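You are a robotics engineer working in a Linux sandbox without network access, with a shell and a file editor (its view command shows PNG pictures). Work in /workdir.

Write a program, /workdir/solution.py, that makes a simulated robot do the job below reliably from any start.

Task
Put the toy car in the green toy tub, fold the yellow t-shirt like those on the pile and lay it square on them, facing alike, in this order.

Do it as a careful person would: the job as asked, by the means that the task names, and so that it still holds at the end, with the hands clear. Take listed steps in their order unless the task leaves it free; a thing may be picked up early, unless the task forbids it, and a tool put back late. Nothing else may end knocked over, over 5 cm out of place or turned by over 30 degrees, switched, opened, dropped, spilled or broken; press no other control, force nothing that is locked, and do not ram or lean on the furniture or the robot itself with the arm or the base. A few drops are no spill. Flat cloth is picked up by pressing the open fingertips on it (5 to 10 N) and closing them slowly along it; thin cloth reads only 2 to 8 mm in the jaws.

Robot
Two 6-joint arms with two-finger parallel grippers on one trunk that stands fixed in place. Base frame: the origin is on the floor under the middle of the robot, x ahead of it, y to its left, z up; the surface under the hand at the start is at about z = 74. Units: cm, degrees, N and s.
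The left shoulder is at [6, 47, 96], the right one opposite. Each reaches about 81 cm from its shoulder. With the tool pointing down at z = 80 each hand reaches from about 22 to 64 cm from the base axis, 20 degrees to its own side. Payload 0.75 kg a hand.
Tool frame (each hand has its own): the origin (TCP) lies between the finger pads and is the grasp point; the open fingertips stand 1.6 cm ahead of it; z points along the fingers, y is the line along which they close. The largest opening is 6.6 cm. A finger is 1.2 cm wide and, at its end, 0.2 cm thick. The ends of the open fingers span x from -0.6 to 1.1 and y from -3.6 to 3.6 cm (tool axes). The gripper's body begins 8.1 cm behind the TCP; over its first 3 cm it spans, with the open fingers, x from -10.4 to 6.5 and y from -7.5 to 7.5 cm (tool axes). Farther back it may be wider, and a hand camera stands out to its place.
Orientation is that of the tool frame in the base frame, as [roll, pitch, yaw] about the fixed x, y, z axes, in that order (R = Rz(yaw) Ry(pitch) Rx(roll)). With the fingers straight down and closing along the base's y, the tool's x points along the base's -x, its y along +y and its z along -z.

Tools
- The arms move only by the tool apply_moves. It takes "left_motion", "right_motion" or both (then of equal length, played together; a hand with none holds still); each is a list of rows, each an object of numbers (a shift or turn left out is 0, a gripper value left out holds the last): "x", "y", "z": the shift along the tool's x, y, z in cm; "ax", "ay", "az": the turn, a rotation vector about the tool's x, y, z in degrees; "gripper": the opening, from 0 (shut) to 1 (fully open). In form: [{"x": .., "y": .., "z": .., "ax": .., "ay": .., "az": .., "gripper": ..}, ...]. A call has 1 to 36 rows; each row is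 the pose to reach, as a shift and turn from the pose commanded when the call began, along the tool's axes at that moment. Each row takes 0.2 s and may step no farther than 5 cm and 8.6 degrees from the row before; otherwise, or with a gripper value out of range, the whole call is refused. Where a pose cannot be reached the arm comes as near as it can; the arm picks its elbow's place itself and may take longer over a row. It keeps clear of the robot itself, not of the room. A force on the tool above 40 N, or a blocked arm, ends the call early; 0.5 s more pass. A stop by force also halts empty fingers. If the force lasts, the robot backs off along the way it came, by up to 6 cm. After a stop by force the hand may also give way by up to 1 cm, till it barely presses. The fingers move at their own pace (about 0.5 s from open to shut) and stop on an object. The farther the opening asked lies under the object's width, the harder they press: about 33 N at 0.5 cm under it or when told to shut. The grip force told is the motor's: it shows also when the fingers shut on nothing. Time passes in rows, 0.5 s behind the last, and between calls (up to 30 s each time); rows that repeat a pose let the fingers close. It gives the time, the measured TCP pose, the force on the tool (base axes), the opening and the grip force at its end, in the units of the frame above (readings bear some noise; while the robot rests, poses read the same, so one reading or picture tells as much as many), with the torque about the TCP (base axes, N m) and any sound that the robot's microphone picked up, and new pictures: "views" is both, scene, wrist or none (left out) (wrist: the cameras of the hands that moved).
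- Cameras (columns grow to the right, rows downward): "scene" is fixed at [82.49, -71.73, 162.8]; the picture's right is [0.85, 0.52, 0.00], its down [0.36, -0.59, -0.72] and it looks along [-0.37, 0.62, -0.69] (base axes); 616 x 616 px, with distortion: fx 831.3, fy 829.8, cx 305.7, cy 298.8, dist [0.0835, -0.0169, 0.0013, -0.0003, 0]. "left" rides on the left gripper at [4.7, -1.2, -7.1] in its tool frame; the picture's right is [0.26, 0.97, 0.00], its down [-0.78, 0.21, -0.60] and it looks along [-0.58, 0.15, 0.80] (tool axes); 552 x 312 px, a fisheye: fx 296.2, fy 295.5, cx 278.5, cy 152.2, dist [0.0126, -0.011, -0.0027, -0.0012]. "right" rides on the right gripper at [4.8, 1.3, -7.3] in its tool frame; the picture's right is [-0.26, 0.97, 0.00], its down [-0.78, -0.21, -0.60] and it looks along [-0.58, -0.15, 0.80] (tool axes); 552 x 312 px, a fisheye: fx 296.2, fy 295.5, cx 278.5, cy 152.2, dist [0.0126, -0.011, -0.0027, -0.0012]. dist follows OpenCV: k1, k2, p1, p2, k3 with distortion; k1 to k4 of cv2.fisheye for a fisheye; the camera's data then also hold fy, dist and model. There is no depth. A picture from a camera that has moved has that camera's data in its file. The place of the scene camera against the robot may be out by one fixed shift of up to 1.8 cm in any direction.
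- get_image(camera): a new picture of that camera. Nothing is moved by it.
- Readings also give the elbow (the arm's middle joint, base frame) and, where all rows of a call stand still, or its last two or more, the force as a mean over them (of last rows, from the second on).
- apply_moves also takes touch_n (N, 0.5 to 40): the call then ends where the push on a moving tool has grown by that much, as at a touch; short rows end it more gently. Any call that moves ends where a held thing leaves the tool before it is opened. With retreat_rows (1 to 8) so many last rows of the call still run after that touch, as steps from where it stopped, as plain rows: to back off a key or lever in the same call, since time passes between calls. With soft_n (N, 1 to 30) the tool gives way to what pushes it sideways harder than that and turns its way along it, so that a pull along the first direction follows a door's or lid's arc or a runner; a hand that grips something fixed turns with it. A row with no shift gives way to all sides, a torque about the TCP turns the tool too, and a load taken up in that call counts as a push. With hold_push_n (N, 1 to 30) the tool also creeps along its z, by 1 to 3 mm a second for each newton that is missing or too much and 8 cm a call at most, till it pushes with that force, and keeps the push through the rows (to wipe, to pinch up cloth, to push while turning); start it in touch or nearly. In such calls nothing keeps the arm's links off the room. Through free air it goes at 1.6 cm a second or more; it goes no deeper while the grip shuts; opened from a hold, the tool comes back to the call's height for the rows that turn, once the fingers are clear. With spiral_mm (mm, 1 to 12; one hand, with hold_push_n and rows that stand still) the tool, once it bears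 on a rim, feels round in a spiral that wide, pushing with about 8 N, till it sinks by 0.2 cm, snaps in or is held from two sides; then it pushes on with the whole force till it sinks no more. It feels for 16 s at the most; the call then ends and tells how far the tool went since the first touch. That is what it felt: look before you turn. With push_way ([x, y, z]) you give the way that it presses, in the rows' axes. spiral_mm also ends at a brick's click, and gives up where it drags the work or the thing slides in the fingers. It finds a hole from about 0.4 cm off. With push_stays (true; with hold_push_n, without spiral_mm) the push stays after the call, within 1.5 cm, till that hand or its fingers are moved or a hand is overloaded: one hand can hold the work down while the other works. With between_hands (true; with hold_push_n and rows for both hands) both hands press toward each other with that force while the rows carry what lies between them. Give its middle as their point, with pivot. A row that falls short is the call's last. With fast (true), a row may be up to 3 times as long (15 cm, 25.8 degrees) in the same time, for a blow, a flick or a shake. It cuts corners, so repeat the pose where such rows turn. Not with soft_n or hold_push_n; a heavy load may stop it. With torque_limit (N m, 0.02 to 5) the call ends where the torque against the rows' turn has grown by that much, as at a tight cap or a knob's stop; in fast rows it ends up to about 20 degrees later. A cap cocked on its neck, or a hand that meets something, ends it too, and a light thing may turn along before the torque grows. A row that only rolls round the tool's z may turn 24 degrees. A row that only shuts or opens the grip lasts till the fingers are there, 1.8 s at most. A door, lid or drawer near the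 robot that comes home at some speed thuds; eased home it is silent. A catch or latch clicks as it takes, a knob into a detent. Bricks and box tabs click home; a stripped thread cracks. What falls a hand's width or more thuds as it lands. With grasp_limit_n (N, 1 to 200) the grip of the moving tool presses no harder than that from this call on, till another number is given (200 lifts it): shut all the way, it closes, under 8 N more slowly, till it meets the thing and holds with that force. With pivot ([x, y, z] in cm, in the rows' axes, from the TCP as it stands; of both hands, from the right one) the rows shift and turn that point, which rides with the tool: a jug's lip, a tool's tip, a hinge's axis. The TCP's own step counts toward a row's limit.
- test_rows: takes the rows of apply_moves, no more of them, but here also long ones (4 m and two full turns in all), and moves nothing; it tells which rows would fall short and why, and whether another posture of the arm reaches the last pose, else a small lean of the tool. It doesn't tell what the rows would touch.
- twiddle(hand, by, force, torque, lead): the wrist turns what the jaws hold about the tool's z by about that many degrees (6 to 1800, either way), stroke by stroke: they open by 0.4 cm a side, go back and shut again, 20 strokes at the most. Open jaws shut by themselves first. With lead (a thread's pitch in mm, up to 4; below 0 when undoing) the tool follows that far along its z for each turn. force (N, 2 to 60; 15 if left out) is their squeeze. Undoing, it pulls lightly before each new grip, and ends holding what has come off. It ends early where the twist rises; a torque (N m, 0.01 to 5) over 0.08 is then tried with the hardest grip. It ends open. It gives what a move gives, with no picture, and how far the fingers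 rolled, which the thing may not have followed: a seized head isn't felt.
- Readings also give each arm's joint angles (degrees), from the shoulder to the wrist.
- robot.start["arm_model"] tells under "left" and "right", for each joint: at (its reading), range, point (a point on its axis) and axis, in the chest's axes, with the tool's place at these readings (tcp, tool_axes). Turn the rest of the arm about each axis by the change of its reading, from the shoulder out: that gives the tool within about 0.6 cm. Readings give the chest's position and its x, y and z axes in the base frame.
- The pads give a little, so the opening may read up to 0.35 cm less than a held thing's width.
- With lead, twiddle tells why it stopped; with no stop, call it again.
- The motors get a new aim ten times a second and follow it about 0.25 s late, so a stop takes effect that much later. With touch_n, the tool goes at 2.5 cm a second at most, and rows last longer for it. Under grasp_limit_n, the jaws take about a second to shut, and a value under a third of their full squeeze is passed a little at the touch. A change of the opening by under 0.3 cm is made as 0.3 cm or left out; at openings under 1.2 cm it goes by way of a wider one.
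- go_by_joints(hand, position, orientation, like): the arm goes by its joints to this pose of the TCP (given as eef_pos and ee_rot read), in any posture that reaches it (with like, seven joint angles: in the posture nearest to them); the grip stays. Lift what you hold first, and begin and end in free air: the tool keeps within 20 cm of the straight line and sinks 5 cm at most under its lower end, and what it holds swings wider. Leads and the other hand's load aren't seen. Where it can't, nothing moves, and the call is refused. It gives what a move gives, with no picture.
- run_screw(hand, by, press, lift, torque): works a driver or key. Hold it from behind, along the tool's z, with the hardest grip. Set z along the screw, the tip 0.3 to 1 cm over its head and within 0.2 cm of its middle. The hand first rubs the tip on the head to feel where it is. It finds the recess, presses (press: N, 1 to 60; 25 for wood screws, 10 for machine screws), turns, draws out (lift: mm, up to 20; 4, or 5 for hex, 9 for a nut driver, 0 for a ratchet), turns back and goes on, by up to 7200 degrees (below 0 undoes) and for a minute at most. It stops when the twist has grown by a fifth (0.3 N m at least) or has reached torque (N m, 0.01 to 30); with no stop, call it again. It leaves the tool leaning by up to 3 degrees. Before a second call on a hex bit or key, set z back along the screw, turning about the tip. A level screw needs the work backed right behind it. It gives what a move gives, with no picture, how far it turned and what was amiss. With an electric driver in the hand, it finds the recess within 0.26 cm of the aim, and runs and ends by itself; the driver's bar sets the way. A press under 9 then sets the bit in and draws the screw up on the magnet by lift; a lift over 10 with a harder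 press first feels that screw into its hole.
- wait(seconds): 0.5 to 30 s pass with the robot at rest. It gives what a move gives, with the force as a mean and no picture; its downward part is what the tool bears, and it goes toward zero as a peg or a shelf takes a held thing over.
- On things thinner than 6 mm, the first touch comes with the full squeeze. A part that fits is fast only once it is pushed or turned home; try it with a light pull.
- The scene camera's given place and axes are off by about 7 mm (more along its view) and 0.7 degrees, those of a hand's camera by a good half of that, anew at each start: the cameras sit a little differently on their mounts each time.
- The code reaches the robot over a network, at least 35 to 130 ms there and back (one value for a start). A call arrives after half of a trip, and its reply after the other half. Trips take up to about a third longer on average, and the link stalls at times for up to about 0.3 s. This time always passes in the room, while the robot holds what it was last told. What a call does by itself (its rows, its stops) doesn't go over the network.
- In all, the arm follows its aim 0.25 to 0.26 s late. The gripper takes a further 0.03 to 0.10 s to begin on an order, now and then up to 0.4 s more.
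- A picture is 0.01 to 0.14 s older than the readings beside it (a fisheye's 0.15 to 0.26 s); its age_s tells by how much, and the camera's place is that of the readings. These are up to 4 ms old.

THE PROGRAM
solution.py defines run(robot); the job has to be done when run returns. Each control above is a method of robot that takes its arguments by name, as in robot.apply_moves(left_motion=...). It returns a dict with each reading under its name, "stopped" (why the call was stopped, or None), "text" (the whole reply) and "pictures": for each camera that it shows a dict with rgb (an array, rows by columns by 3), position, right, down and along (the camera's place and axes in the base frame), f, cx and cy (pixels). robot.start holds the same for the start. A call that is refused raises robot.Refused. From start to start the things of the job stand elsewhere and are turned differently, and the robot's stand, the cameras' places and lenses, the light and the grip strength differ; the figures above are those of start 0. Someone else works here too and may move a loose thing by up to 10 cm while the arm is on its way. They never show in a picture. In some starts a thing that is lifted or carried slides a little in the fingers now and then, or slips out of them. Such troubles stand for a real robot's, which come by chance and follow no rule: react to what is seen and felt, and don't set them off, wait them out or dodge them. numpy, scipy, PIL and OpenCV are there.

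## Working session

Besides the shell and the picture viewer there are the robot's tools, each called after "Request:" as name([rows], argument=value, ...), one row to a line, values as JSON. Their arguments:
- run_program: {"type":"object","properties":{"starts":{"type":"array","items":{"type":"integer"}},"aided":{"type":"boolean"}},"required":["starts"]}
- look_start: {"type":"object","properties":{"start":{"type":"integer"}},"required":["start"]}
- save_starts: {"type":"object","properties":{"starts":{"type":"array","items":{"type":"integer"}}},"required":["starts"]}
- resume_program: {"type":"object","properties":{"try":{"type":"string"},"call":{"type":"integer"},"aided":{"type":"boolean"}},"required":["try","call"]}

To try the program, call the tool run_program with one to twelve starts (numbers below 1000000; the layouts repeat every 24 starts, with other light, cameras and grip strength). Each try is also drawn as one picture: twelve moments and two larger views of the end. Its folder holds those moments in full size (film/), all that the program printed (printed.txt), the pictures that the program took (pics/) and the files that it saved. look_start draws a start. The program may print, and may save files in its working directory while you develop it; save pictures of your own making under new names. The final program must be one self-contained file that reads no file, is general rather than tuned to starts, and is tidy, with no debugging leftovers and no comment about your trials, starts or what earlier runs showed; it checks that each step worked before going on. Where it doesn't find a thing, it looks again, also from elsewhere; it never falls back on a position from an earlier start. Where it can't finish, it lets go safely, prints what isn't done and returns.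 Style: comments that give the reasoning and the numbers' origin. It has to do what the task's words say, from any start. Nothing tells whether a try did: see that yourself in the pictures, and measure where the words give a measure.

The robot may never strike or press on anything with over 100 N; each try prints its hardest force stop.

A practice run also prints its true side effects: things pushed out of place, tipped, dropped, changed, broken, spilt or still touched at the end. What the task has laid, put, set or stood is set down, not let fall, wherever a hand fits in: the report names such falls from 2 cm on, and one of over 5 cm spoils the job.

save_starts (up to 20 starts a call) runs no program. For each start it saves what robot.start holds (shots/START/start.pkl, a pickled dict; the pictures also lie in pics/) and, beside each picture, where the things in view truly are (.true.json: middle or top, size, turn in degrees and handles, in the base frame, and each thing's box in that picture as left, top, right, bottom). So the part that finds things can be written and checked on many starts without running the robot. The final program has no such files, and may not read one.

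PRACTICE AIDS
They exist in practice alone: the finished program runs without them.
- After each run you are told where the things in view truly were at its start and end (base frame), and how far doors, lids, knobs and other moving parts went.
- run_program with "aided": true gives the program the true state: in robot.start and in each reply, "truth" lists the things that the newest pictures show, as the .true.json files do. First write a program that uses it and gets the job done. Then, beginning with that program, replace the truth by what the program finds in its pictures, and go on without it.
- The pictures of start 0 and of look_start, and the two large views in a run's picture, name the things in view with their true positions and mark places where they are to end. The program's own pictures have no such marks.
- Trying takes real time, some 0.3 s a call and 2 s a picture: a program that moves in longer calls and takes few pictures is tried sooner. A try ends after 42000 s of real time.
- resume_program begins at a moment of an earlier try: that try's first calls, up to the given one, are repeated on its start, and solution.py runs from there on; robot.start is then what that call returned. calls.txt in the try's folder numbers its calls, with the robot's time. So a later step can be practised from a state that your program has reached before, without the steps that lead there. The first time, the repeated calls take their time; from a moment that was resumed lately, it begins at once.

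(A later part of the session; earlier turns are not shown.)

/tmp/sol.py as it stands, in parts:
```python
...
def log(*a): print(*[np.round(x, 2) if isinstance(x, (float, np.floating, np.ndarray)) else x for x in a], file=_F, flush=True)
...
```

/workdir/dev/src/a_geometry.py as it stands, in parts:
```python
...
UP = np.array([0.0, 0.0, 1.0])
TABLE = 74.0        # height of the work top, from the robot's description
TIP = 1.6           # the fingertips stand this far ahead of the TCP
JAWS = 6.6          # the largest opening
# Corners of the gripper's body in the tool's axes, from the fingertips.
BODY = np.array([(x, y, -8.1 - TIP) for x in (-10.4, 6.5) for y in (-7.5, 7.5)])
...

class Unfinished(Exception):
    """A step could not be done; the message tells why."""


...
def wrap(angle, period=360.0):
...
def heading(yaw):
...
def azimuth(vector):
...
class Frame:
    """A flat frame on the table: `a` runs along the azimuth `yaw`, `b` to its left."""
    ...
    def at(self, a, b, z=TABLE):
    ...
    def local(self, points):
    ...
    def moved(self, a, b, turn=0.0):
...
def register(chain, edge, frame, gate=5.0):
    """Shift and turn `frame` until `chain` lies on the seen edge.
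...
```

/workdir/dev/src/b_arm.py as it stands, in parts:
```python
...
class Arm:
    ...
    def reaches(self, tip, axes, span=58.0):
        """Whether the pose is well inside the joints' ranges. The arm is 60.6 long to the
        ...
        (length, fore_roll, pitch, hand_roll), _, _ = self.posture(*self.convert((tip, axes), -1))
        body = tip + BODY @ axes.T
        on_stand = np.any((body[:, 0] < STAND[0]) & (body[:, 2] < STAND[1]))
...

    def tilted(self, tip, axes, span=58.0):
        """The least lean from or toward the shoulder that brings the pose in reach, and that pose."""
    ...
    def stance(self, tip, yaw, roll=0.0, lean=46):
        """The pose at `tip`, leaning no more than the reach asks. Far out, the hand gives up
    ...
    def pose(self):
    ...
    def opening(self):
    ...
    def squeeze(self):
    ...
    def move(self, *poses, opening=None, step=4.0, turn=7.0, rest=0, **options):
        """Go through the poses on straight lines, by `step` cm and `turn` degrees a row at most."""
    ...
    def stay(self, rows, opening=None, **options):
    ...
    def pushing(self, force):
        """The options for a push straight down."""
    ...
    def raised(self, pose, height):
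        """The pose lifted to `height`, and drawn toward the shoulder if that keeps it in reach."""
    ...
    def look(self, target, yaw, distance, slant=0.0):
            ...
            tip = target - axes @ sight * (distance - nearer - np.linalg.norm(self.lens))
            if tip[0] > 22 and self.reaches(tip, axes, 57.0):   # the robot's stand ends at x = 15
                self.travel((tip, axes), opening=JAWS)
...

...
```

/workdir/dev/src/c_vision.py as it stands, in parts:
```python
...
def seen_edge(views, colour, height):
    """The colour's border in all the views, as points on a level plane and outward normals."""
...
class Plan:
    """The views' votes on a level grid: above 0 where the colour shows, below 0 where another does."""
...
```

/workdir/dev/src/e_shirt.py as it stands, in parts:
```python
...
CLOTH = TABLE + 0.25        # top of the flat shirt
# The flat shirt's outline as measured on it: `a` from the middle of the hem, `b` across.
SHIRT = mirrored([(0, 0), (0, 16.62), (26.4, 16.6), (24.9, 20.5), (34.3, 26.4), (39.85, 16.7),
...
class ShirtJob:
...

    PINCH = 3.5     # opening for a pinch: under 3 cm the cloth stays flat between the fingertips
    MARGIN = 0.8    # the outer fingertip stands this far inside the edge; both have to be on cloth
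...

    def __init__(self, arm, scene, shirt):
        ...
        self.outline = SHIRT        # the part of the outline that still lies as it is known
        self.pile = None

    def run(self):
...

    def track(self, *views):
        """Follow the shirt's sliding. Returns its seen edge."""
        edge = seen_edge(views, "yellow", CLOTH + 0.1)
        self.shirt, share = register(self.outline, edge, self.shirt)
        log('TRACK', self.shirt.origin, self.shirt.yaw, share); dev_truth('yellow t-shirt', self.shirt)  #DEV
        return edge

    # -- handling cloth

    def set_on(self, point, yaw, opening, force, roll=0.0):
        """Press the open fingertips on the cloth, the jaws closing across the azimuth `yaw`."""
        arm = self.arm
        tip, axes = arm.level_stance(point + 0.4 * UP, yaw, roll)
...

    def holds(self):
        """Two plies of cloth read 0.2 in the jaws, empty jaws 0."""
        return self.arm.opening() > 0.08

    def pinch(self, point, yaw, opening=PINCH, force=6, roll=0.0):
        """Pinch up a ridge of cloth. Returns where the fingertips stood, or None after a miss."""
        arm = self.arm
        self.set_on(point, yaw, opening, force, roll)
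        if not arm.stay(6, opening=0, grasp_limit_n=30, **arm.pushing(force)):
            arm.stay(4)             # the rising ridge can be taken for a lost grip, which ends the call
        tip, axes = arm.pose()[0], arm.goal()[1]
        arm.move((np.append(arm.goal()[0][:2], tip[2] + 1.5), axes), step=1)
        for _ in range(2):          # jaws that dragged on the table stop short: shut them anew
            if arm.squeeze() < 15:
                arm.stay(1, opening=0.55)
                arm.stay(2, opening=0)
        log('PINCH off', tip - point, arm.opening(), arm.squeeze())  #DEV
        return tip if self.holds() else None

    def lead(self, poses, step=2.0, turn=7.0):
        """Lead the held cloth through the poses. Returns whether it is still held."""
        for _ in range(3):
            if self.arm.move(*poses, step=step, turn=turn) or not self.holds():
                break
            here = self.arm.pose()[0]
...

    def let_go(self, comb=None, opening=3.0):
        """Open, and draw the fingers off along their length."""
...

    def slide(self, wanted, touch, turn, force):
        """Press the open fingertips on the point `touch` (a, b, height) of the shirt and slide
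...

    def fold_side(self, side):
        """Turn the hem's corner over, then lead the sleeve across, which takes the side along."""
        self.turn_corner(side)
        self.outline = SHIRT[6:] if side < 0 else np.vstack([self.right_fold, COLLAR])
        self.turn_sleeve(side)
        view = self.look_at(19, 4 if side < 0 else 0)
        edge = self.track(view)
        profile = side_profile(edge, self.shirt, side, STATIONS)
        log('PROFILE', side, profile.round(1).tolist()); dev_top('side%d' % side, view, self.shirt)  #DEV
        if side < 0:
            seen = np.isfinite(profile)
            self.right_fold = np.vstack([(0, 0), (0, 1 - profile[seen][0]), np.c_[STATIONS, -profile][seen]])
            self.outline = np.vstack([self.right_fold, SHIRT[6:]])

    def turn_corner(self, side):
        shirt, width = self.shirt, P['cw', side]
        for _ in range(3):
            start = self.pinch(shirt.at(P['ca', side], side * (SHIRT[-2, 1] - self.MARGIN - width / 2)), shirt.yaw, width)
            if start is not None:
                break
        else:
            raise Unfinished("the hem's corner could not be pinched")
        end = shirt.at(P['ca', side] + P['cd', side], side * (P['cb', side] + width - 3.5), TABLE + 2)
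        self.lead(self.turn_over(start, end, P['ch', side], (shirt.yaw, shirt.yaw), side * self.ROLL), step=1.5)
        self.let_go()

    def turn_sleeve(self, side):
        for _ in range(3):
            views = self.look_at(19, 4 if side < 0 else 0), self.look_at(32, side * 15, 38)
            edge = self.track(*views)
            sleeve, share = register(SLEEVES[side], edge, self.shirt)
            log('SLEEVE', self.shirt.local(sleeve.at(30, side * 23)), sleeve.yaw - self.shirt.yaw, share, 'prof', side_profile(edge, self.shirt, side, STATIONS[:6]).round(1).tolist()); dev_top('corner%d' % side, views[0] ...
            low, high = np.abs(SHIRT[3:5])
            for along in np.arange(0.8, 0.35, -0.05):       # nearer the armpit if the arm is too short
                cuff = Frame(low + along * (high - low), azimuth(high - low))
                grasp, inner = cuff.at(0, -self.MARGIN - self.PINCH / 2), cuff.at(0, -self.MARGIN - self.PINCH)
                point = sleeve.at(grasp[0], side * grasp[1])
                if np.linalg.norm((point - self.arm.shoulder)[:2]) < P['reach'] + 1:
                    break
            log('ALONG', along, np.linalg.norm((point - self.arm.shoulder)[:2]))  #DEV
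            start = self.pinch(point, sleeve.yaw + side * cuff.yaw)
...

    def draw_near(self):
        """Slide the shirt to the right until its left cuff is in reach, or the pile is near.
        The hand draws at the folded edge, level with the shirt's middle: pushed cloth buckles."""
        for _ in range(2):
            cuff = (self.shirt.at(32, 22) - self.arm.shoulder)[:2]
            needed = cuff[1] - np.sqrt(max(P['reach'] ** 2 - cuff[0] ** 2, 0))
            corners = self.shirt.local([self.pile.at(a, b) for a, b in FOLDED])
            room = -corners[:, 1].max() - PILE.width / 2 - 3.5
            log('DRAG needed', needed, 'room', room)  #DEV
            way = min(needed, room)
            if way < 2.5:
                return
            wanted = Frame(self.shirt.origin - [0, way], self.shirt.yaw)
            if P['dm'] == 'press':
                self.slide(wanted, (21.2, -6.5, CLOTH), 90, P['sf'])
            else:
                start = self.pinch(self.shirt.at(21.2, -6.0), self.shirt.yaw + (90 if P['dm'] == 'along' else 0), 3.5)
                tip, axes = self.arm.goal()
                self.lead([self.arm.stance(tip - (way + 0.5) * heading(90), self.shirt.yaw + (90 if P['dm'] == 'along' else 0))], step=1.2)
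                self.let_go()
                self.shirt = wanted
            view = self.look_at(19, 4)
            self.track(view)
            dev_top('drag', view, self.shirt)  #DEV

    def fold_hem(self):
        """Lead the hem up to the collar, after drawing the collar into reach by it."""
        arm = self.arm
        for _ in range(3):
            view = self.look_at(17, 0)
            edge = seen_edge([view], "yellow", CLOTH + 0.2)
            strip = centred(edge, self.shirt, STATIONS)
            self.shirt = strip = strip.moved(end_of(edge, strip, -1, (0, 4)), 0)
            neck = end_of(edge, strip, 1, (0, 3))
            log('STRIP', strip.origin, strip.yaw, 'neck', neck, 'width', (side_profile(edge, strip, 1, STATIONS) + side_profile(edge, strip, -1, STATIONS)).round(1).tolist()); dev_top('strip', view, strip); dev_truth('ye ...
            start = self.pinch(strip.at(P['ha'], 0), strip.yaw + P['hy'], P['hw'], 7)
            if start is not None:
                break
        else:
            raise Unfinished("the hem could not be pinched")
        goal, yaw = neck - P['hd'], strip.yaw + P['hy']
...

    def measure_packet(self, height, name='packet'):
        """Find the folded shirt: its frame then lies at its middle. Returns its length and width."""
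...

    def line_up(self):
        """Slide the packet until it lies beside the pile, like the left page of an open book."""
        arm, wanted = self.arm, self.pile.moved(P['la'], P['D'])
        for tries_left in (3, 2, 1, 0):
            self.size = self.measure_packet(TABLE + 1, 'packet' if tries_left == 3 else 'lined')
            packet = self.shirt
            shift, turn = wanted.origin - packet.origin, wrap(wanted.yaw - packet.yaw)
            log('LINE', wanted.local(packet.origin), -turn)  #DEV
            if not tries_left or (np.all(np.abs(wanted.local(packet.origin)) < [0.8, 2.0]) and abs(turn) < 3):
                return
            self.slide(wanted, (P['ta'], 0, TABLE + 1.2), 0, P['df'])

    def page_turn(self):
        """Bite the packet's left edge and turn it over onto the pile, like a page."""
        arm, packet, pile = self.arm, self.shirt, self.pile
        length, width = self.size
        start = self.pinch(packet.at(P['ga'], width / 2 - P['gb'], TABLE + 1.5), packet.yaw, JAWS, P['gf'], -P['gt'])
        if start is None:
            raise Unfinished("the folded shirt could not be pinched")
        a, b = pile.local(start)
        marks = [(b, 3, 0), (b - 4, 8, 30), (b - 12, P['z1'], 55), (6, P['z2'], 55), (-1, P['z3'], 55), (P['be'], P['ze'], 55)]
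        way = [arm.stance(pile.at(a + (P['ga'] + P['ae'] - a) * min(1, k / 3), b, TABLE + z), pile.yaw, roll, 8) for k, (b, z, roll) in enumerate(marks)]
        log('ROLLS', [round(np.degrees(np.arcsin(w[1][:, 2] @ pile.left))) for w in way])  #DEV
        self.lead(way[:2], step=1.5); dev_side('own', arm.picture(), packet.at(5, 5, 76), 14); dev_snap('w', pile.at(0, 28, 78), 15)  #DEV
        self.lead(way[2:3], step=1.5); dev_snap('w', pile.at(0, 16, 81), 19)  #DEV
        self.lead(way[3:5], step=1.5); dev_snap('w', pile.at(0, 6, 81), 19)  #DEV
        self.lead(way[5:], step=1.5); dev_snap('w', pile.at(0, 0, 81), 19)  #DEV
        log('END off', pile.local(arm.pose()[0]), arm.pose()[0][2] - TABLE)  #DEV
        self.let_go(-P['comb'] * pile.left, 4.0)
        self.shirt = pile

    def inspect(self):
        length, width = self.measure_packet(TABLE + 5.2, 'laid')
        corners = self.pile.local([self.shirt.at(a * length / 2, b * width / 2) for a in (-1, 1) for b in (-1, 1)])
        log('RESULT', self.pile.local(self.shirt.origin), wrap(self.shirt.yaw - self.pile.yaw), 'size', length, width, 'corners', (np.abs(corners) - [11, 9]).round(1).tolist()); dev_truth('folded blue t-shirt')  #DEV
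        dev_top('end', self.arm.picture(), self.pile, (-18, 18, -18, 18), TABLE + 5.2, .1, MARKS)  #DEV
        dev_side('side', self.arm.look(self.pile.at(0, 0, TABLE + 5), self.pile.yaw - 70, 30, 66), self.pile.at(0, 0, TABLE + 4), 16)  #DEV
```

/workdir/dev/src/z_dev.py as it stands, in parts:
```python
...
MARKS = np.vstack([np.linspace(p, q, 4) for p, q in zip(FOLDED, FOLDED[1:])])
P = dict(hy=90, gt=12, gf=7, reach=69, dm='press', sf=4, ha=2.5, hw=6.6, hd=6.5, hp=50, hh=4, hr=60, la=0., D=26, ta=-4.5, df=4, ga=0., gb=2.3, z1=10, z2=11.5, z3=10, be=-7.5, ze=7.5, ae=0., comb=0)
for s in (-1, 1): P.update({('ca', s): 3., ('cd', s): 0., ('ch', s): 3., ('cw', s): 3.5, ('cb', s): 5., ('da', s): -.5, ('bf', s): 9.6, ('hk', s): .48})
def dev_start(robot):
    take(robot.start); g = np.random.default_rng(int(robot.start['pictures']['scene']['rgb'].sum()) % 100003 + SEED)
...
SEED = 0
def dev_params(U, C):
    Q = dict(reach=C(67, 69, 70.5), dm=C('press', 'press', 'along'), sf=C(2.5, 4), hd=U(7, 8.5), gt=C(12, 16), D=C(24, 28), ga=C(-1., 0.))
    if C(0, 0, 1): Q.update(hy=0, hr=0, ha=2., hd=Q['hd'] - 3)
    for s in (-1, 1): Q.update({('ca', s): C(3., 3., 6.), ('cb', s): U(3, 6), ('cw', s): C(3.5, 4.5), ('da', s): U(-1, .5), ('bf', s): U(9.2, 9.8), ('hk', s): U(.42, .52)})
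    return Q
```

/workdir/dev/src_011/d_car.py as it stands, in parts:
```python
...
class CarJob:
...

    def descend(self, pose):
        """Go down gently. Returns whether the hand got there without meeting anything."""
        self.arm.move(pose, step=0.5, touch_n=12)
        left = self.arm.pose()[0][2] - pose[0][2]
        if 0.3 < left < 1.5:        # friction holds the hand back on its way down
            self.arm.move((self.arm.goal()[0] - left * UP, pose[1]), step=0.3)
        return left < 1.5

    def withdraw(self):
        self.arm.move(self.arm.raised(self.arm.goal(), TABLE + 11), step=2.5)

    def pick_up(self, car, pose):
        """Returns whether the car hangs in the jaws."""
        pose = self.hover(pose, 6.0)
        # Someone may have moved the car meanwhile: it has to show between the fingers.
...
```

View /workdir/dev/s.jpg

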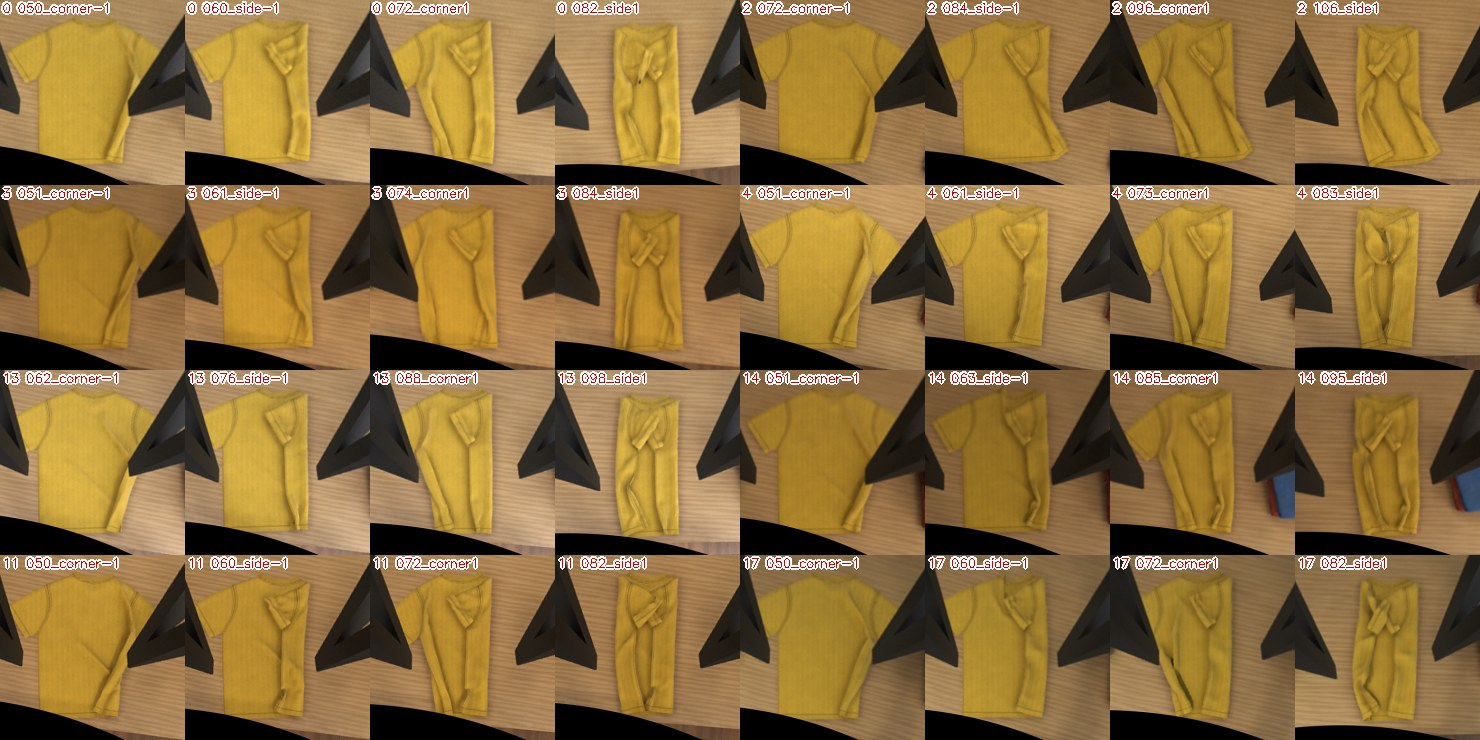

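```bash
cd /workdir && cat dev/fake.py | head -70; python3 - <<'E'
import json,glob,numpy as np
for s in range(24):
    T={}
    for f in glob.glob(f'/workdir/shots/{s}/**/*.true.json',recursive=True):
        d=json.load(open(f)); d=d if isinstance(d,list) else d.get('things',d)
        for t in d: T[t['name']]=t
    y=T.get('yellow t-shirt'); b=T.get('folded blue t-shirt')
    print(s, 'edge',min(c[0] for c in y['own_corners']) if y else None, (b['centre'][:2],b['yaw']+90) if b else None, end=' | ')
E
```

```text
"""kinematic stand-in with flat drawings of the things: checks that the program runs and its rows are legal"""
import pickle,sys,json,os,numpy as np,cv2
from scipy.spatial.transform import Rotation as Rot
PILES={3:(44.7,-66.3,18),5:(50.6,-63.3,18),10:(46.7,-67,-5),11:(48.4,-73.4,27),12:(40,-51.6,-21),16:(41.4,-64.3,-5),22:(49.7,-69.2,13),2:(37,-67.7,-6),8:(37.1,-62.3,0),9:(43.1,-59.9,-13),0:(47.9,-66.8,-19),23:(42.2,-67.8,-21),13:(41.8,-63.9,15)}
class Fake:
    class Refused(Exception): pass
    def __init__(s,n,G):
        s.G=G; s.start=pickle.load(open(f'/workdir/shots/{n}/start.pkl','rb')); T={}
        for c in('scene','left','right'):
            for t in json.load(open(f'/workdir/shots/{n}/pics/000_{c}.true.json'))['things']: T[t['name']]=t
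        F=G['Frame']; t=T['yellow t-shirt']; c=np.array(t['own_corners'])[:,:2]; o=(c[0]+c[1])/2; s.shirt=F(o,G['azimuth'](np.array(t['neck'][:2])-o))
        s.car=F(T['toy car']['centre'],T['toy car']['yaw']); s.tub=F(T['green toy tub']['centre'],T['green toy tub']['yaw']); p=PILES.get(n,(48,-67,10)); s.pile=F(p,p[2])
        s.s=dict(s.start); s.t=0; s.stage=0; s.rel={}; s.cams=s.start['pictures']; s.rays={}; s.held=None
        for h in('left','right'):
            p,R=s.pose(h); c=s.cams[h]; s.rel[h]=(R.inv().apply(c['position']-p),R.inv().apply([c['right'],c['down'],c['along']]))
        s.start=dict(s.start,pictures={c:s.get_image(c)['pictures'][c] for c in s.cams})
    def pose(s,h): return np.array(s.s[h+'_eef_pos']),Rot.from_euler('xyz',s.s[h+'_ee_rot'],degrees=True)
    def apply_moves(s,**k):
        for h in('left','right'):
            rows=k.get(h+'_motion')
            if not rows: continue
            assert len(rows)<=36; n=len(rows)
            p0,R0=s.pose(h); d0=np.zeros(3);r0=Rot.identity(); was=s.s[h+'_opening']; tips=[]
            for r in rows:
                d=np.array([r.get(a,0) for a in'xyz']); q=Rot.from_rotvec(np.radians([r.get(a,0) for a in('ax','ay','az')]))
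                assert np.linalg.norm(d-d0)<=5 and np.degrees((r0.inv()*q).magnitude())<=8.6,(d,d0); d0,r0=d,q
                assert 0<=r['gripper']<=1; s.s[h+'_opening']=max(.3 if h=='right' else 2.5,r['gripper']*6.6); s.s[h+'_grasp_force']=30.*(r['gripper']==0)
                tips.append((p0+R0.apply(d)+(R0*q).apply([0,0,1.6]),(R0*q).as_matrix()))
            bad=[i for i,t in enumerate(tips) if not s.arms[h].reaches(*t,59.6)]
            if bad: print('  !! reach',h,round(s.t),bad,np.round(tips[bad[0]][0]),np.round(s.arms[h].posture(*tips[bad[0]])[0]))
            s.s[h+'_eef_pos']=list(p0+R0.apply(d0)); s.s[h+'_ee_rot']=list((R0*r0).as_euler('xyz',degrees=True)); F=s.G['Frame']; tip=tips[-1][0]
            if 'hold_push_n' in k and was>6 and s.s[h+'_opening']>6 and tip[2]<77:
                q=(R0*r0*R0.inv()).as_rotvec()[2]; t0=p0+R0.apply([0,0,1.6]); s.shirt=F(tip+Rot.from_rotvec([0,0,q]).apply(np.append(s.shirt.origin,t0[2])-t0),s.shirt.yaw+np.degrees(q))
            if h=='left' and was==2.5 and s.s[h+'_opening']>3: s.car=F(tip,s.tub.yaw)
            if h=='right' and was==.3 and s.s[h+'_opening']>2:
                s.stage+=1
                if s.stage==5: s.shirt=s.shirt.moved(s.shirt.local(tip)[0]-36+32,0)
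                if s.stage==6: s.shirt=s.pile
        s.t+=.2*n+.6; s.s.update(time=round(s.t,1),stopped=None,text=''); return dict(s.s)
    def get_image(s,camera):
        G=s.G; c=dict(s.cams[camera])
        if camera!='scene':
            p,R=s.pose(camera); c['position']=p+R.apply(s.rel[camera][0]); c['right'],c['down'],c['along']=R.apply(s.rel[camera][1])
        class O: fault=np.zeros(6)
        v=G['View'](c,O,np.eye(6)); im=np.zeros_like(c['rgb']); im[:]=(170,135,92); S=G['SHIRT']; rect=lambda l,w:np.array([(-l,-w),(l,-w),(l,w),(-l,w),(-l,-w)])/2
        shape=[S,S,np.vstack([[(0,0),(0,-9),(43,-9)],S[6:]]),np.vstack([[(0,0),(0,-9),(43,-9)],S[6:]]),np.vstack([[(0,0),(0,-9),(43,-9)],S[6:14],[(43,9),(0,9),(0,0)]]),G["FOLDED"]][min(s.stage,5)]
        for fr,ch,z,col in((s.pile,G['FOLDED'],77.7,(65,85,120)),(s.shirt,shape,74.3 if s.stage<6 else 79.2,(180,140,48)),(s.tub,rect(15,10),78.3,(80,125,30)),(s.car,rect(8.8,2.8),76.7,(130,45,38))):
            pts=np.vstack([np.linspace(fr.at(*a,z),fr.at(*b,z),30) for a,b in zip(ch,ch[1:])]); uv=v.pixels(pts); uv=uv[uv[:,0]>-999]
            if len(uv)>3: cv2.fillPoly(im,[np.round(uv*16).astype(np.int32)],col,cv2.LINE_AA,4)
        if camera!='scene':
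            for f in([(178,120),(186,140),(165,312),(0,312),(0,215)],[(360,72),(552,105),(552,312),(455,312),(362,100)]):
                f=np.array(f,np.int32)
                if camera=='left': f[:,0]=552-f[:,0]
                cv2.fillPoly(im,[f],(48,44,42))
        c['rgb']=im; return dict(stopped=None,text='',pictures={camera:c})
if __name__=='__main__':
    os.makedirs('/tmp/fk',exist_ok=True); os.chdir('/tmp/fk'); src=open('/workdir/solution.py').read()
    for n in sys.argv[1:]:
        g={}; exec(compile(src,'/workdir/solution.py','exec'),g); f=Fake(int(n),g); f.arms={h:g['Arm'](f,h) for h in('left','right')}; g['run'](f); print(n,'t',round(f.t),'stage',f.stage)
0 edge 28.1 None | 1 edge 32.1 None | 2 edge 23.8 None | 3 edge 23.1 ([44.7, -66.3], 18.0) | 4 edge 28.1 None | 5 edge 33.1 None | 6 edge 33.8 None | 7 edge 33.1 None | 8 edge 23.1 None | 9 edge 25.3 None | 10 edge 35.1 None | 11 edge 22.5 None | 12 edge 23.1 ([40.0, -51.6], -21.0) | 13 edge 23.1 None | 14 edge 33.1 None | 15 edge 28.1 None | 16 edge 23.1 ([41.4, -64.3], -5.0) | 17 edge 29.9 None | 18 edge 28.1 None | 19 edge 29.6 None | 20 edge 33.1 None | 21 edge 23.1 None | 22 edge 28.1 ([49.7, -69.2], 13.0) | 23 edge 22.0 None | 
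```

```bash
cd /workdir && python3 - <<'E'
import re,glob,numpy as np,json
src=open('dev/src/a_geometry.py').read(); exec(src)
P={3:(44.7,-66.3,18),5:(50.6,-63.3,18),10:(46.7,-67,-5),11:(48.4,-73.4,27),12:(40,-51.6,-21),16:(41.4,-64.3,-5),22:(49.7,-69.2,13),2:(37,-67.7,-6),8:(37.1,-62.3,0),9:(43.1,-59.9,-13),0:(47.9,-66.8,-19),23:(42.2,-67.8,-21),13:(41.8,-63.9,15)}
for d in glob.glob('runs/027_start*'):
    m=re.search(r'PILE \[ *(\S+) +(\S+?) *\] (\S+)',open(d+'/log.txt').read()); P[int(d.split('start')[-1])]=tuple(round(float(x),1) for x in m.groups())
E=[28.1,32.1,23.8,23.1,28.1,33.1,33.8,33.1,23.1,25.3,35.1,22.5,23.1,23.1,33.1,28.1,23.1,29.9,28.1,29.6,33.1,23.1,28.1,22.0]
for s in sorted(P):
    p=Frame(P[s][:2],P[s][2]); print(s,P[s],'edge',E[s],'bite',p.at(-1,25+9+2)[:2].round(1),'near corner x',min(p.at(-12,25+b)[0] for b in(-9,9)).round(1), 'margin',(p.at(-1,36)[0]-E[s]).round(1))
print(P)
E
```

```text
0 (47.1, -66.6, -18.0) edge 28.1 bite [ 57.3 -32.1] near corner x 40.6 margin 29.2
1 (51.3, -60.0, 9.0) edge 32.1 bite [ 44.7 -24.6] near corner x 34.1 margin 12.6
2 (36.4, -68.0, -5.6) edge 23.8 bite [ 38.9 -32.1] near corner x 26.0 margin 15.1
3 (45.0, -66.0, 18.9) edge 23.1 bite [ 32.4 -32.3] near corner x 22.6 margin 9.3
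4 (49.5, -59.2, -5.6) edge 28.1 bite [ 52.  -23.3] near corner x 39.1 margin 23.9
5 (50.7, -63.5, 18.6) edge 33.1 bite [ 38.3 -29.7] near corner x 28.5 margin 5.2
8 (37.1, -62.3, 0) edge 23.1 bite [ 36.1 -26.3] near corner x 25.1 margin 13.0
9 (43.1, -59.9, -13) edge 25.3 bite [ 50.2 -24.6] near corner x 35.0 margin 24.9
10 (45.8, -66.8, -4.6) edge 35.1 bite [ 47.7 -30.8] near corner x 35.1 margin 12.6
11 (47.6, -73.6, 27.7) edge 22.5 bite [ 30.  -42.2] near corner x 21.2 margin 7.5
12 (40.0, -51.2, -20.0) edge 23.1 bite [ 51.4 -17. ] near corner x 34.2 margin 28.3
13 (41.0, -63.6, 15.3) edge 23.1 bite [ 30.5 -29.1] near corner x 20.5 margin 7.4
14 (50.0, -62.2, 13.3) edge 33.1 bite [ 40.7 -27.4] near corner x 30.5 margin 7.6
16 (41.4, -64.3, -5) edge 23.1 bite [ 43.5 -28.3] near corner x 30.8 margin 20.4
17 (52.3, -63.6, 7.4) edge 29.9 bite [ 46.7 -28. ] near corner x 36.0 margin 16.8
22 (49.7, -69.2, 13) edge 28.1 bite [ 40.6 -34.3] near corner x 30.4 margin 12.5
23 (42.2, -67.8, -21) edge 22.0 bite [ 54.2 -33.8] near corner x 36.7 margin 32.2
{3: (45.0, -66.0, 18.9), 5: (50.7, -63.5, 18.6), 10: (45.8, -66.8, -4.6), 11: (47.6, -73.6, 27.7), 12: (40.0, -51.2, -20.0), 16: (41.4, -64.3, -5), 22: (49.7, -69.2, 13), 2: (36.4, -68.0, -5.6), 8: (37.1, -62.3, 0), 9: (43.1, -59.9, -13), 0: (47.1, -66.6, -18.0), 23: (42.2, -67.8, -21), 13: (41.0, -63.6, 15.3), 14: (50.0, -62.2, 13.3), 4: (49.5, -59.2, -5.6), 1: (51.3, -60.0, 9.0), 17: (52.3, -63.6, 7.4)}
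```

```bash
cd /workdir && cp -r dev/src dev/src_027 && python3 - <<'E'
import re
def sub(f,a,b,n=1):
    s=open(f).read(); assert s.count(a)>=1,(f,a); open(f,'w').write(s.replace(a,b,n))
def between(f,a,b,new):
    s=open(f).read(); i=s.index(a); j=s.index(b,i) if b else len(s); open(f,'w').write(s[:i]+new+s[j:])
A='dev/src/a_geometry.py'; B='dev/src/b_arm.py'; D='dev/src/d_car.py'; E='dev/src/e_shirt.py'; Z='dev/src/z_dev.py'
between(A,"# Corners of the gripper's body","\n\nclass Unfinished",'''# Corners of the gripper's body and of the open fingers' ends in the tool's axes, from the fingertips.
HAND = np.array([(x, y, -8.1 - TIP) for x in (-10.4, 6.5) for y in (-7.5, 7.5)] + [(0, -3.6, 0), (0, 3.6, 0)])
STAND = 18.2, 87.0  # the robot keeps its hands out of the space behind this x and under this z
''')
sub(B,"body = tip + BODY @ axes.T","body = tip + HAND @ axes.T")
sub(B,"if tip[0] > 22 and self.reaches(tip, axes, 57.0):   # the robot's stand ends at x = 15","if tip[0] > STAND[0] + 4 and self.reaches(tip, axes, 57.0):")
between(D,"    def descend","    def withdraw",'''    def descend(self, pose):
        """Go down gently. Returns whether the hand got there, or as near as a car allows that
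        has slid in the jaws; on the tub's rim it would stop 4 cm short."""
        left = np.inf
        for _ in range(3):          # friction can feign a touch; a true one recurs at its height
            before, free = left, self.arm.move(pose, step=0.5, touch_n=12)
            left = self.arm.pose()[0][2] - pose[0][2]
            if free or left < 0.5 or before - left < 0.3:
                break
        if free and left > 0.3:     # friction holds the hand back on its way down
            self.arm.move((self.arm.goal()[0] - min(left, 1.5) * UP, pose[1]), step=0.3)
        return left < 2.5

''')
between(E,"    def track(","    # -- handling cloth",'''    def track(self, *views):
        """Follow the shirt's sliding. Returns its seen edge."""
        edge = seen_edge(views, "yellow", CLOTH + 0.1)
        fit = register(self.outline, edge, self.shirt)
        if fit[1] < 0.4:            # someone may have moved it, by up to 10 cm
            fit = max([fit] + [register(self.outline, edge, self.shirt.moved(*7 * heading(way)[:2]))
                               for way in range(0, 360, 45)], key=lambda fit: fit[1])
        self.shirt = fit[0]
        log('TRACK', self.shirt.origin, self.shirt.yaw, fit[1]); dev_truth('yellow t-shirt', self.shirt)  #DEV
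        return edge

''')
between(E,"    def holds(self)","    def lead(",'''    def holds(self):
        """Empty jaws read 0, and each ply of cloth in them 0.08."""
        return self.arm.opening() > PLY

    def pinch(self, point, yaw, opening, plies, force=6, roll=0.0):
        """Pinch up a ridge of cloth. Returns where the fingertips stood, or lets go and returns
        None if the jaws hold fewer than `plies`."""
        arm = self.arm
        self.set_on(point, yaw, opening, force, roll)
        if not arm.stay(6, opening=0, grasp_limit_n=30, **arm.pushing(force)):
            arm.stay(4)             # the rising ridge can be taken for a lost grip, which ends the call
        tip, axes = arm.pose()[0], arm.goal()[1]
        arm.move((np.append(arm.goal()[0][:2], tip[2] + 1.5), axes), step=1)
        for _ in range(2):          # jaws that dragged on the table stop short: shut them anew
            if arm.squeeze() < 15:
                arm.stay(1, opening=arm.opening() + 0.35)
                arm.stay(2, opening=0)
        log('PINCH off', tip - point, arm.opening(), arm.squeeze())  #DEV
        if arm.opening() > (plies - 0.7) * PLY:
            return tip
        self.let_go(4.0)
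        return None

''')
sub(E,"arm.stay(1, opening=arm.opening() + 0.35)","arm.stay(1, opening=0.55)")
sub(E,"# The flat shirt's outline as","PLY = 0.08                  # what one ply adds to the opening of the shut jaws\n# The flat shirt's outline as")
between(E,"    def let_go(","    def slide(",'''    def let_go(self, opening=3.0):
        """Open, and draw the fingers off along their length."""
        arm = self.arm
        arm.stay(3, opening=opening)
        tip, axes = arm.goal()
        way = [arm.tilted(tip - back * axes[:, 2] + up * UP, axes, 58.5)[1] for back, up in ((4, 0), (4, 4))]
        arm.move(*[pose for pose in way if pose], step=2)

''')
between(E,"    def fold_side(","    def draw_near(",'''    def fold_side(self, side):
        """Turn the hem's corner over, then lead the sleeve across, which takes the side along.
        Each look shows which of the two still lies out."""
        for tries in range(8):
            view = self.look_at(19, 4 if side < 0 else 0)
            edge = self.track(view)
            profile = side_profile(edge, self.shirt, side, STATIONS)
            hem, sleeve = np.nanmax([0, *profile[:2]]), np.nanmax([0, *profile[6:]])
            log('PROFILE', side, profile.round(1).tolist()); dev_top('side%d' % side, view, self.shirt)  #DEV
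            self.outline = SHIRT[6:] if side < 0 else np.vstack([self.right_fold, COLLAR])
            if hem > 12.5 or tries == 0:    # folded parts end at 9; narrower flaps than 4 cm unroll
                self.turn_corner(side, hem if 12.5 < hem < 15.5 else SHIRT[-2, 1])
            elif sleeve > 15 or self.sleeve_lies_out(side, view):
                self.turn_sleeve(side, view)
            else:
                break
        else:
            raise Unfinished("the shirt's %s side could not be folded" % ("left" if side > 0 else "right"))
        if side < 0:
            seen = np.isfinite(profile)
            self.right_fold = np.vstack([(0, 0), (0, 1 - profile[seen][0]), np.c_[STATIONS, -profile][seen]])
            self.outline = np.vstack([self.right_fold, SHIRT[6:]])

    def sleeve_lies_out(self, side, view):
        votes = Plan([view], "yellow", CLOTH, self.shirt.moved(33, side * 18), (4, 3), 0.5).votes
        return (votes > 0).sum() > (votes < 0).sum()

    def turn_corner(self, side, edge):
        """Turn the corner of the hem, which reaches out to `edge`, onto the back."""
        shirt, a = self.shirt, P['ca', side]
        start = self.pinch(shirt.at(a, side * (edge - self.MARGIN - self.PINCH / 2)), shirt.yaw, self.PINCH, 4)
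        if start is not None:
            end = shirt.at(a, side * P['cb', side], TABLE + 2 + (P['cr', side] > 50))
            self.lead(self.turn_over(start, end, 3, (shirt.yaw, shirt.yaw), side * P['cr', side]), step=1.5)
            self.let_go()

    def turn_sleeve(self, side, overview):
        edge = self.track(overview, self.look_at(32, side * 15, 38))
        sleeve, share = register(SLEEVES[side], edge, self.shirt)
        log('SLEEVE', self.shirt.local(sleeve.at(30, side * 23)), sleeve.yaw - self.shirt.yaw, share)  #DEV
        low, high, width = *np.abs(SHIRT[3:5]), P['sw', side]
        for along in np.arange(P['sa', side], 0.35, -0.05):       # nearer the armpit if the arm is too short
            cuff = Frame(low + along * (high - low), azimuth(high - low))
            grasp, inner = cuff.at(0, -self.MARGIN - width / 2), cuff.at(0, -self.MARGIN - width)
            point = sleeve.at(grasp[0], side * grasp[1])
            if np.linalg.norm((point - self.arm.shoulder)[:2]) < self.REACH + 1:
                break
        log('ALONG', along, np.linalg.norm((point - self.arm.shoulder)[:2]))  #DEV
        start = self.pinch(point, sleeve.yaw + side * cuff.yaw, width, 4)
        if start is not None:
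            end = self.shirt.at(inner[0] + P['da', side], side * (2 * P['bf', side] - inner[1]), TABLE + 2.2 + (P['sr', side] > 50))
            yaws = self.shirt.yaw + side * cuff.yaw * np.array([1, -1])
            self.lead(self.turn_over(start, end, P['hk', side] * np.linalg.norm(end - start) / 2, yaws, side * P['sr', side]))
            self.let_go()

''')
between(E,"    PINCH = 3.5","    def __init__",'''    PINCH = 4.5     # opening for a pinch: narrower ones often take only the upper of the two plies
    MARGIN = 0.8    # the outer fingertip stands this far inside the edge; both have to be on cloth
    REACH = 69.0    # how far from the shoulder the leaning hand can pinch on the table

''')
between(E,"    def draw_near(","    def measure_packet(",'''    def draw_near(self):
        """Slide the shirt to the right until its left cuff is in reach, or the pile is near.
        The hand draws at the folded edge, level with the shirt's middle: pushed cloth buckles."""
        for _ in range(2):
            cuff = (self.shirt.at(32, 22) - self.arm.shoulder)[:2]
            needed = cuff[1] - np.sqrt(max(self.REACH ** 2 - cuff[0] ** 2, 0))
            corners = self.shirt.local([self.pile.at(a, b) for a, b in FOLDED])
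            room = -corners[:, 1].max() - PILE.width / 2 - 3.5
            log('DRAG needed', needed, 'room', room)  #DEV
            way = min(needed, room)
            if way < 2.5:
                return
            self.slide(Frame(self.shirt.origin - [0, way], self.shirt.yaw), (21.2, -6.5, CLOTH), 90)
            self.track(self.look_at(19, 4))

    def measure_strip(self):
        """Put the shirt's frame on the axis of the folded strip. Returns how far off its neck is."""
        view = self.look_at(17, 0)
        edge = seen_edge([view], "yellow", CLOTH + 0.2)
        strip = centred(edge, self.shirt, STATIONS)
        hem, neck = end_of(edge, strip, -1, (0, 4)), end_of(edge, strip, 1, (0, 3))
        if np.isnan(hem + neck):
            raise Unfinished("the ends of the folded strip were not seen")
        self.shirt = strip.moved(hem, 0)
        log('STRIP', self.shirt.origin, strip.yaw, 'neck', neck - hem, 'width', (side_profile(edge, self.shirt, 1, STATIONS) + side_profile(edge, self.shirt, -1, STATIONS)).round(1).tolist()); dev_top('strip', view, self.shirt); dev_truth('yellow t-shirt', self.shirt)  #DEV
        return neck - hem

    def fold_hem(self):
        """Lead the hem up to the collar."""
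        arm, bite = self.arm, P['ha']
        for _ in range(5):
            neck, strip = self.measure_strip(), self.shirt
            crowded = STAND[0] + 9.3 + P['ht'] / 6 - strip.at(bite, 0)[0]     # room for the gripper's body
            if crowded > 0:
                self.slide(strip.moved(crowded + 1, 0), (30, 0, TABLE + 1), 0)
                continue
            start = self.pinch(strip.at(bite, 0), strip.yaw + 90, JAWS, 4, 7, -P['ht'])
            if start is not None:
                break
            bite += 1.0
        else:
            raise Unfinished("the hem could not be pinched")
        goal, yaw = neck - P['hd'] - bite, strip.yaw + 90
        pull = np.linalg.norm((strip.at(goal, 0) - arm.shoulder)[:2]) - P['hp']
        pull = float(np.clip(min(pull, start[0] - 27, 14), 0, None))
        log('PULL', pull)  #DEV
        if pull > 1:
            self.lead([arm.stance(start + 2 * UP - d * strip.ahead, yaw) for d in (0, pull)], step=1.5)
            start, strip = start - pull * strip.ahead, strip.moved(-pull, 0)
        end = strip.at(goal, P['hb'], TABLE + 3)
        length, height = np.linalg.norm(end - start), P['hh']
        self.lead([arm.stance(start + (end - start) * t + UP * min(height, 1.15 * height * np.sin(np.pi * t), 1.3 * t * length),
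                              yaw, P['hr'] * min(1, 5 * t), 90) for t in np.linspace(0, 1, 17)[1:]], step=1.5)
        self.let_go()
        log('SLID', strip.local(TRUTH['yellow t-shirt']['neck'])[0] - neck if TRUTH else 0)  #DEV
        self.shirt = strip.moved(32, 0)

''')
sub(E,"def slide(self, wanted, touch, turn, force):","def slide(self, wanted, touch, turn, force=4):")
between(E,"    def line_up(","    def inspect(",'''    def line_up(self):
        """Slide the packet until it lies beside the pile, like the left page of an open book."""
        for tries_left in (3, 2, 1, 0):
            length, width = self.size = self.measure_packet(TABLE + 1, 'packet' if tries_left == 3 else 'lined')
            wanted, packet = self.pile.moved(length / 2 - 11.2, P['D']), self.shirt
            turn = wrap(wanted.yaw - packet.yaw)
            log('LINE', wanted.local(packet.origin), -turn)  #DEV
            if not tries_left or (np.all(np.abs(wanted.local(packet.origin)) < [0.8, 2.0]) and abs(turn) < 3):
                return
            self.slide(wanted, (-4.5, 0, TABLE + 1.2), 0)

    def bite_edge(self):
        """Take both halves of the packet by its left edge. Returns where, and how far from the fold."""
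        along, inward, tilt = P['ga'], P['gb'], P['gt']
        for _ in range(4):
            length, width = self.size
            start = self.pinch(self.shirt.at(along - length / 2, width / 2 - inward, TABLE + 1.5), self.shirt.yaw, JAWS, 7, 7, -tilt)
            if start is not None:
                return start, along, inward
            along, inward, tilt = along - 1.2, min(inward + 0.7, 2.7), 8
            self.line_up()
        raise Unfinished("the folded shirt could not be pinched")

    def page_turn(self):
        """Bite the packet's left edge and turn it over onto the pile, like a page."""
        arm, pile = self.arm, self.pile
        start, along, inward = self.bite_edge()
        a, b = pile.local(start)
        far = -self.size[1] / 2 + P['be'] + 0.7 * (inward - 1.3)
        marks = [(b, 3, 0), (b - 4, 8, 30), (b - 12, P['z1'], 55), (6, P['z2'], 55), (-1, P['z3'], 55), (far, P['ze'], 55), (far + P['back'] + .01, 7.5, 55)]
        way = [arm.stance(pile.at(a + (along - 11.2 - a) * min(1, k / 3), b, TABLE + z), pile.yaw, roll, 8) for k, (b, z, roll) in enumerate(marks)]
        log('ROLLS', [round(np.degrees(np.arcsin(w[1][:, 2] @ pile.left))) for w in way])  #DEV
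        self.lead(way, step=1.5)
        log('END off', pile.local(arm.pose()[0]), arm.pose()[0][2] - TABLE, arm.opening())  #DEV
        # The lower finger stays where it is as the jaws open, lest it drag the lower half out.
        tip, axes = arm.goal()
        tip = tip + 1.6 * np.sign(axes[2, 1]) * axes[:, 1]
        arm.move((tip, axes), opening=4.0, step=1.2, rest=2)
        arm.move(arm.raised((tip - 1.5 * pile.left, axes), tip[2] + 6), step=2)
        self.shirt = pile

''')
sub(E,"        self.pile = None\n","        self.pile = self.right_fold = self.size = None\n")
between(Z,"P = dict(","def dev_start","P = {}\n")
between(Z,"def dev_params",None,'''def dev_params(U, C):
    Q = dict(ha=U(1, 2.3), ht=C(0, 5), hd=U(3.2, 4.4), hp=C(52, 99, 99), hb=C(0, -.8), hh=C(4, 6.5, 9), hr=C(0, 60), D=C(23, 26),
             ga=U(9.8, 11.3), gb=U(.8, 1.8), gt=C(8, 11), be=1., z1=10, z2=11.5, z3=C(10, 11), ze=C(7.5, 9.5), back=C(0, 2))
    for s in (-1, 1): Q.update({('ca', s): C(3., 4.5), ('cb', s): U(4.2, 5.4), ('cr', s): C(45, 60), ('sr', s): C(45, 60), ('sw', s): C(3.5, 4.5), ('sa', s): C(.8, .8, .62),
                                ('da', s): U(-.8, .2), ('bf', s): U(9, 9.4) - .5 * (s > 0), ('hk', s): U(.43, .5)})
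    return Q
''')
E
sed -i "s/^PILES=.*/PILES={3: (45.0, -66.0, 18.9), 5: (50.7, -63.5, 18.6), 10: (45.8, -66.8, -4.6), 11: (47.6, -73.6, 27.7), 12: (40.0, -51.2, -20.0), 16: (41.4, -64.3, -5), 22: (49.7, -69.2, 13), 2: (36.4, -68.0, -5.6), 8: (37.1, -62.3, 0), 9: (43.1, -59.9, -13), 0: (47.1, -66.6, -18.0), 23: (42.2, -67.8, -21), 13: (41.0, -63.6, 15.3), 14: (50.0, -62.2, 13.3), 4: (49.5, -59.2, -5.6), 1: (51.3, -60.0, 9.0), 17: (52.3, -63.6, 7.4)}/" dev/fake.py
python3 - <<'E'
s=open('/workdir/dev/fake.py').read()
s=s.replace("max(.3 if h=='right' else 2.5,","max(.6 if h=='right' else 2.5,").replace("was==.3 and","was==.6 and")
s=s.replace("shape=[S,S,np.vstack([[(0,0),(0,-9),(43,-9)],S[6:]]),np.vstack([[(0,0),(0,-9),(43,-9)],S[6:]]),","shape=[S,np.vstack([[(0,0),(0,-8),(10,-9)],S[2:]]),np.vstack([[(0,0),(0,-9),(43,-9)],S[6:]]),np.vstack([[(0,0),(0,-9),(43,-9)],S[6:-2],[(10,9),(0,8),(0,0)]]),")
open('/workdir/dev/fake.py','w').write(s)
E
python3 dev/build.py && python3 dev/fake.py 0 1 2 3 5 6 10 11 12 13 21 23 2>&1 | tail -50
```

```text
  !! reach right 70 [10, 11, 12] [ 34. -17. 112.] [ 57.   6. 119.  39.]
  !! reach right 151 [11] [ 41. -26.  80.] [ 57.  17. 118. -74.]
  !! reach right 207 [8, 9, 10] [ 39. -59. 112.] [ 54.  -1. 119.  -3.]
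0 t 217 stage 6
  !! reach right 182 [16, 17, 18] [ 43. -53. 111.] [ 56.   1. 119.   6.]
  !! reach right 224 [7, 8, 9] [ 41. -57. 112.] [ 55.  -5. 118. -25.]
1 t 234 stage 6
  !! reach right 151 [10, 11, 12] [ 33. -22. 113.] [ 55.   7. 120.  33.]
  !! reach right 176 [20, 21, 22] [ 33. -60. 111.] [ 51.   2. 119.   7.]
  !! reach right 222 [9, 10, 11] [ 29. -63. 113.] [ 50.  -7. 118. -27.]
2 t 232 stage 6
  !! reach right 232 [7, 8, 9] [ 40. -65. 114.] [ 56. -24. 119. -70.]
3 t 242 stage 6
  !! reach right 170 [11] [ 48. -34.  85.] [ 58.   7. 118. -84.]
  !! reach right 181 [18, 19, 20] [ 43. -56. 111.] [ 56.   1. 120.   6.]
5 t 235 stage 6
  !! reach right 109 [14, 15, 16] [ 40. -27. 112.] [ 57.   4. 118.  23.]
  !! reach right 169 [16] [ 43. -36.  83.] [ 55.   7. 118. -84.]
  !! reach right 179 [18, 19, 20] [ 41. -59. 111.] [ 55.   1. 119.   6.]
  !! reach right 200 [8, 9, 10] [ 37. -38. 109.] [ 52.   2. 118.   5.]
6 t 232 stage 6
  !! reach right 112 [14, 15, 16] [ 41. -29. 112.] [ 57.   3. 119.  21.]
10 t 235 stage 6
  !! reach right 73 [10, 11, 12] [ 31. -23. 113.] [ 54.   8. 118.  36.]
  !! reach right 96 [10, 11, 12] [ 31. -23. 113.] [ 54.   8. 118.  36.]
  !! reach right 215 [21] [ 45. -68.  86.] [ 58.  21. 119. -63.]
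11 t 235 stage 6
  !! reach right 234 [9, 10, 11] [ 34. -45. 113.] [ 51.   6. 119.  23.]
12 t 245 stage 6
  !! reach right 165 [13] [ 40. -25.  83.] [ 57.  18. 119. -73.]
  !! reach right 176 [20, 21, 22] [ 36. -56. 112.] [ 52.   2. 120.   7.]
  !! reach right 199 [8, 9, 10] [ 30. -35. 110.] [ 48.   4. 119.  10.]
  !! reach right 212 [34, 35] [ 42. -72.  82.] [ 58.  27. 118. -59.]
  !! reach right 221 [3] [ 39. -70.  90.] [ 55.  26. 118. -60.]
  !! reach right 222 [9, 10, 11] [ 36. -62. 114.] [ 53. -22. 118. -63.]
13 t 233 stage 6
21 t 249 stage 6
  !! reach right 98 [1, 2, 3] [ 32. -22. 113.] [ 55.   7. 118.  34.]
  !! reach right 114 [10, 11, 12] [ 32. -22. 113.] [ 55.   7. 119.  34.]
  !! reach right 137 [11, 12, 13] [ 32. -22. 113.] [ 55.   7. 119.  34.]
  !! reach right 153 [10, 11, 12] [ 32. -22. 113.] [ 55.   7. 119.  34.]
  !! reach right 168 [16] [ 43. -25.  83.] [ 58.  15. 118. -76.]
23 t 233 stage 6
```

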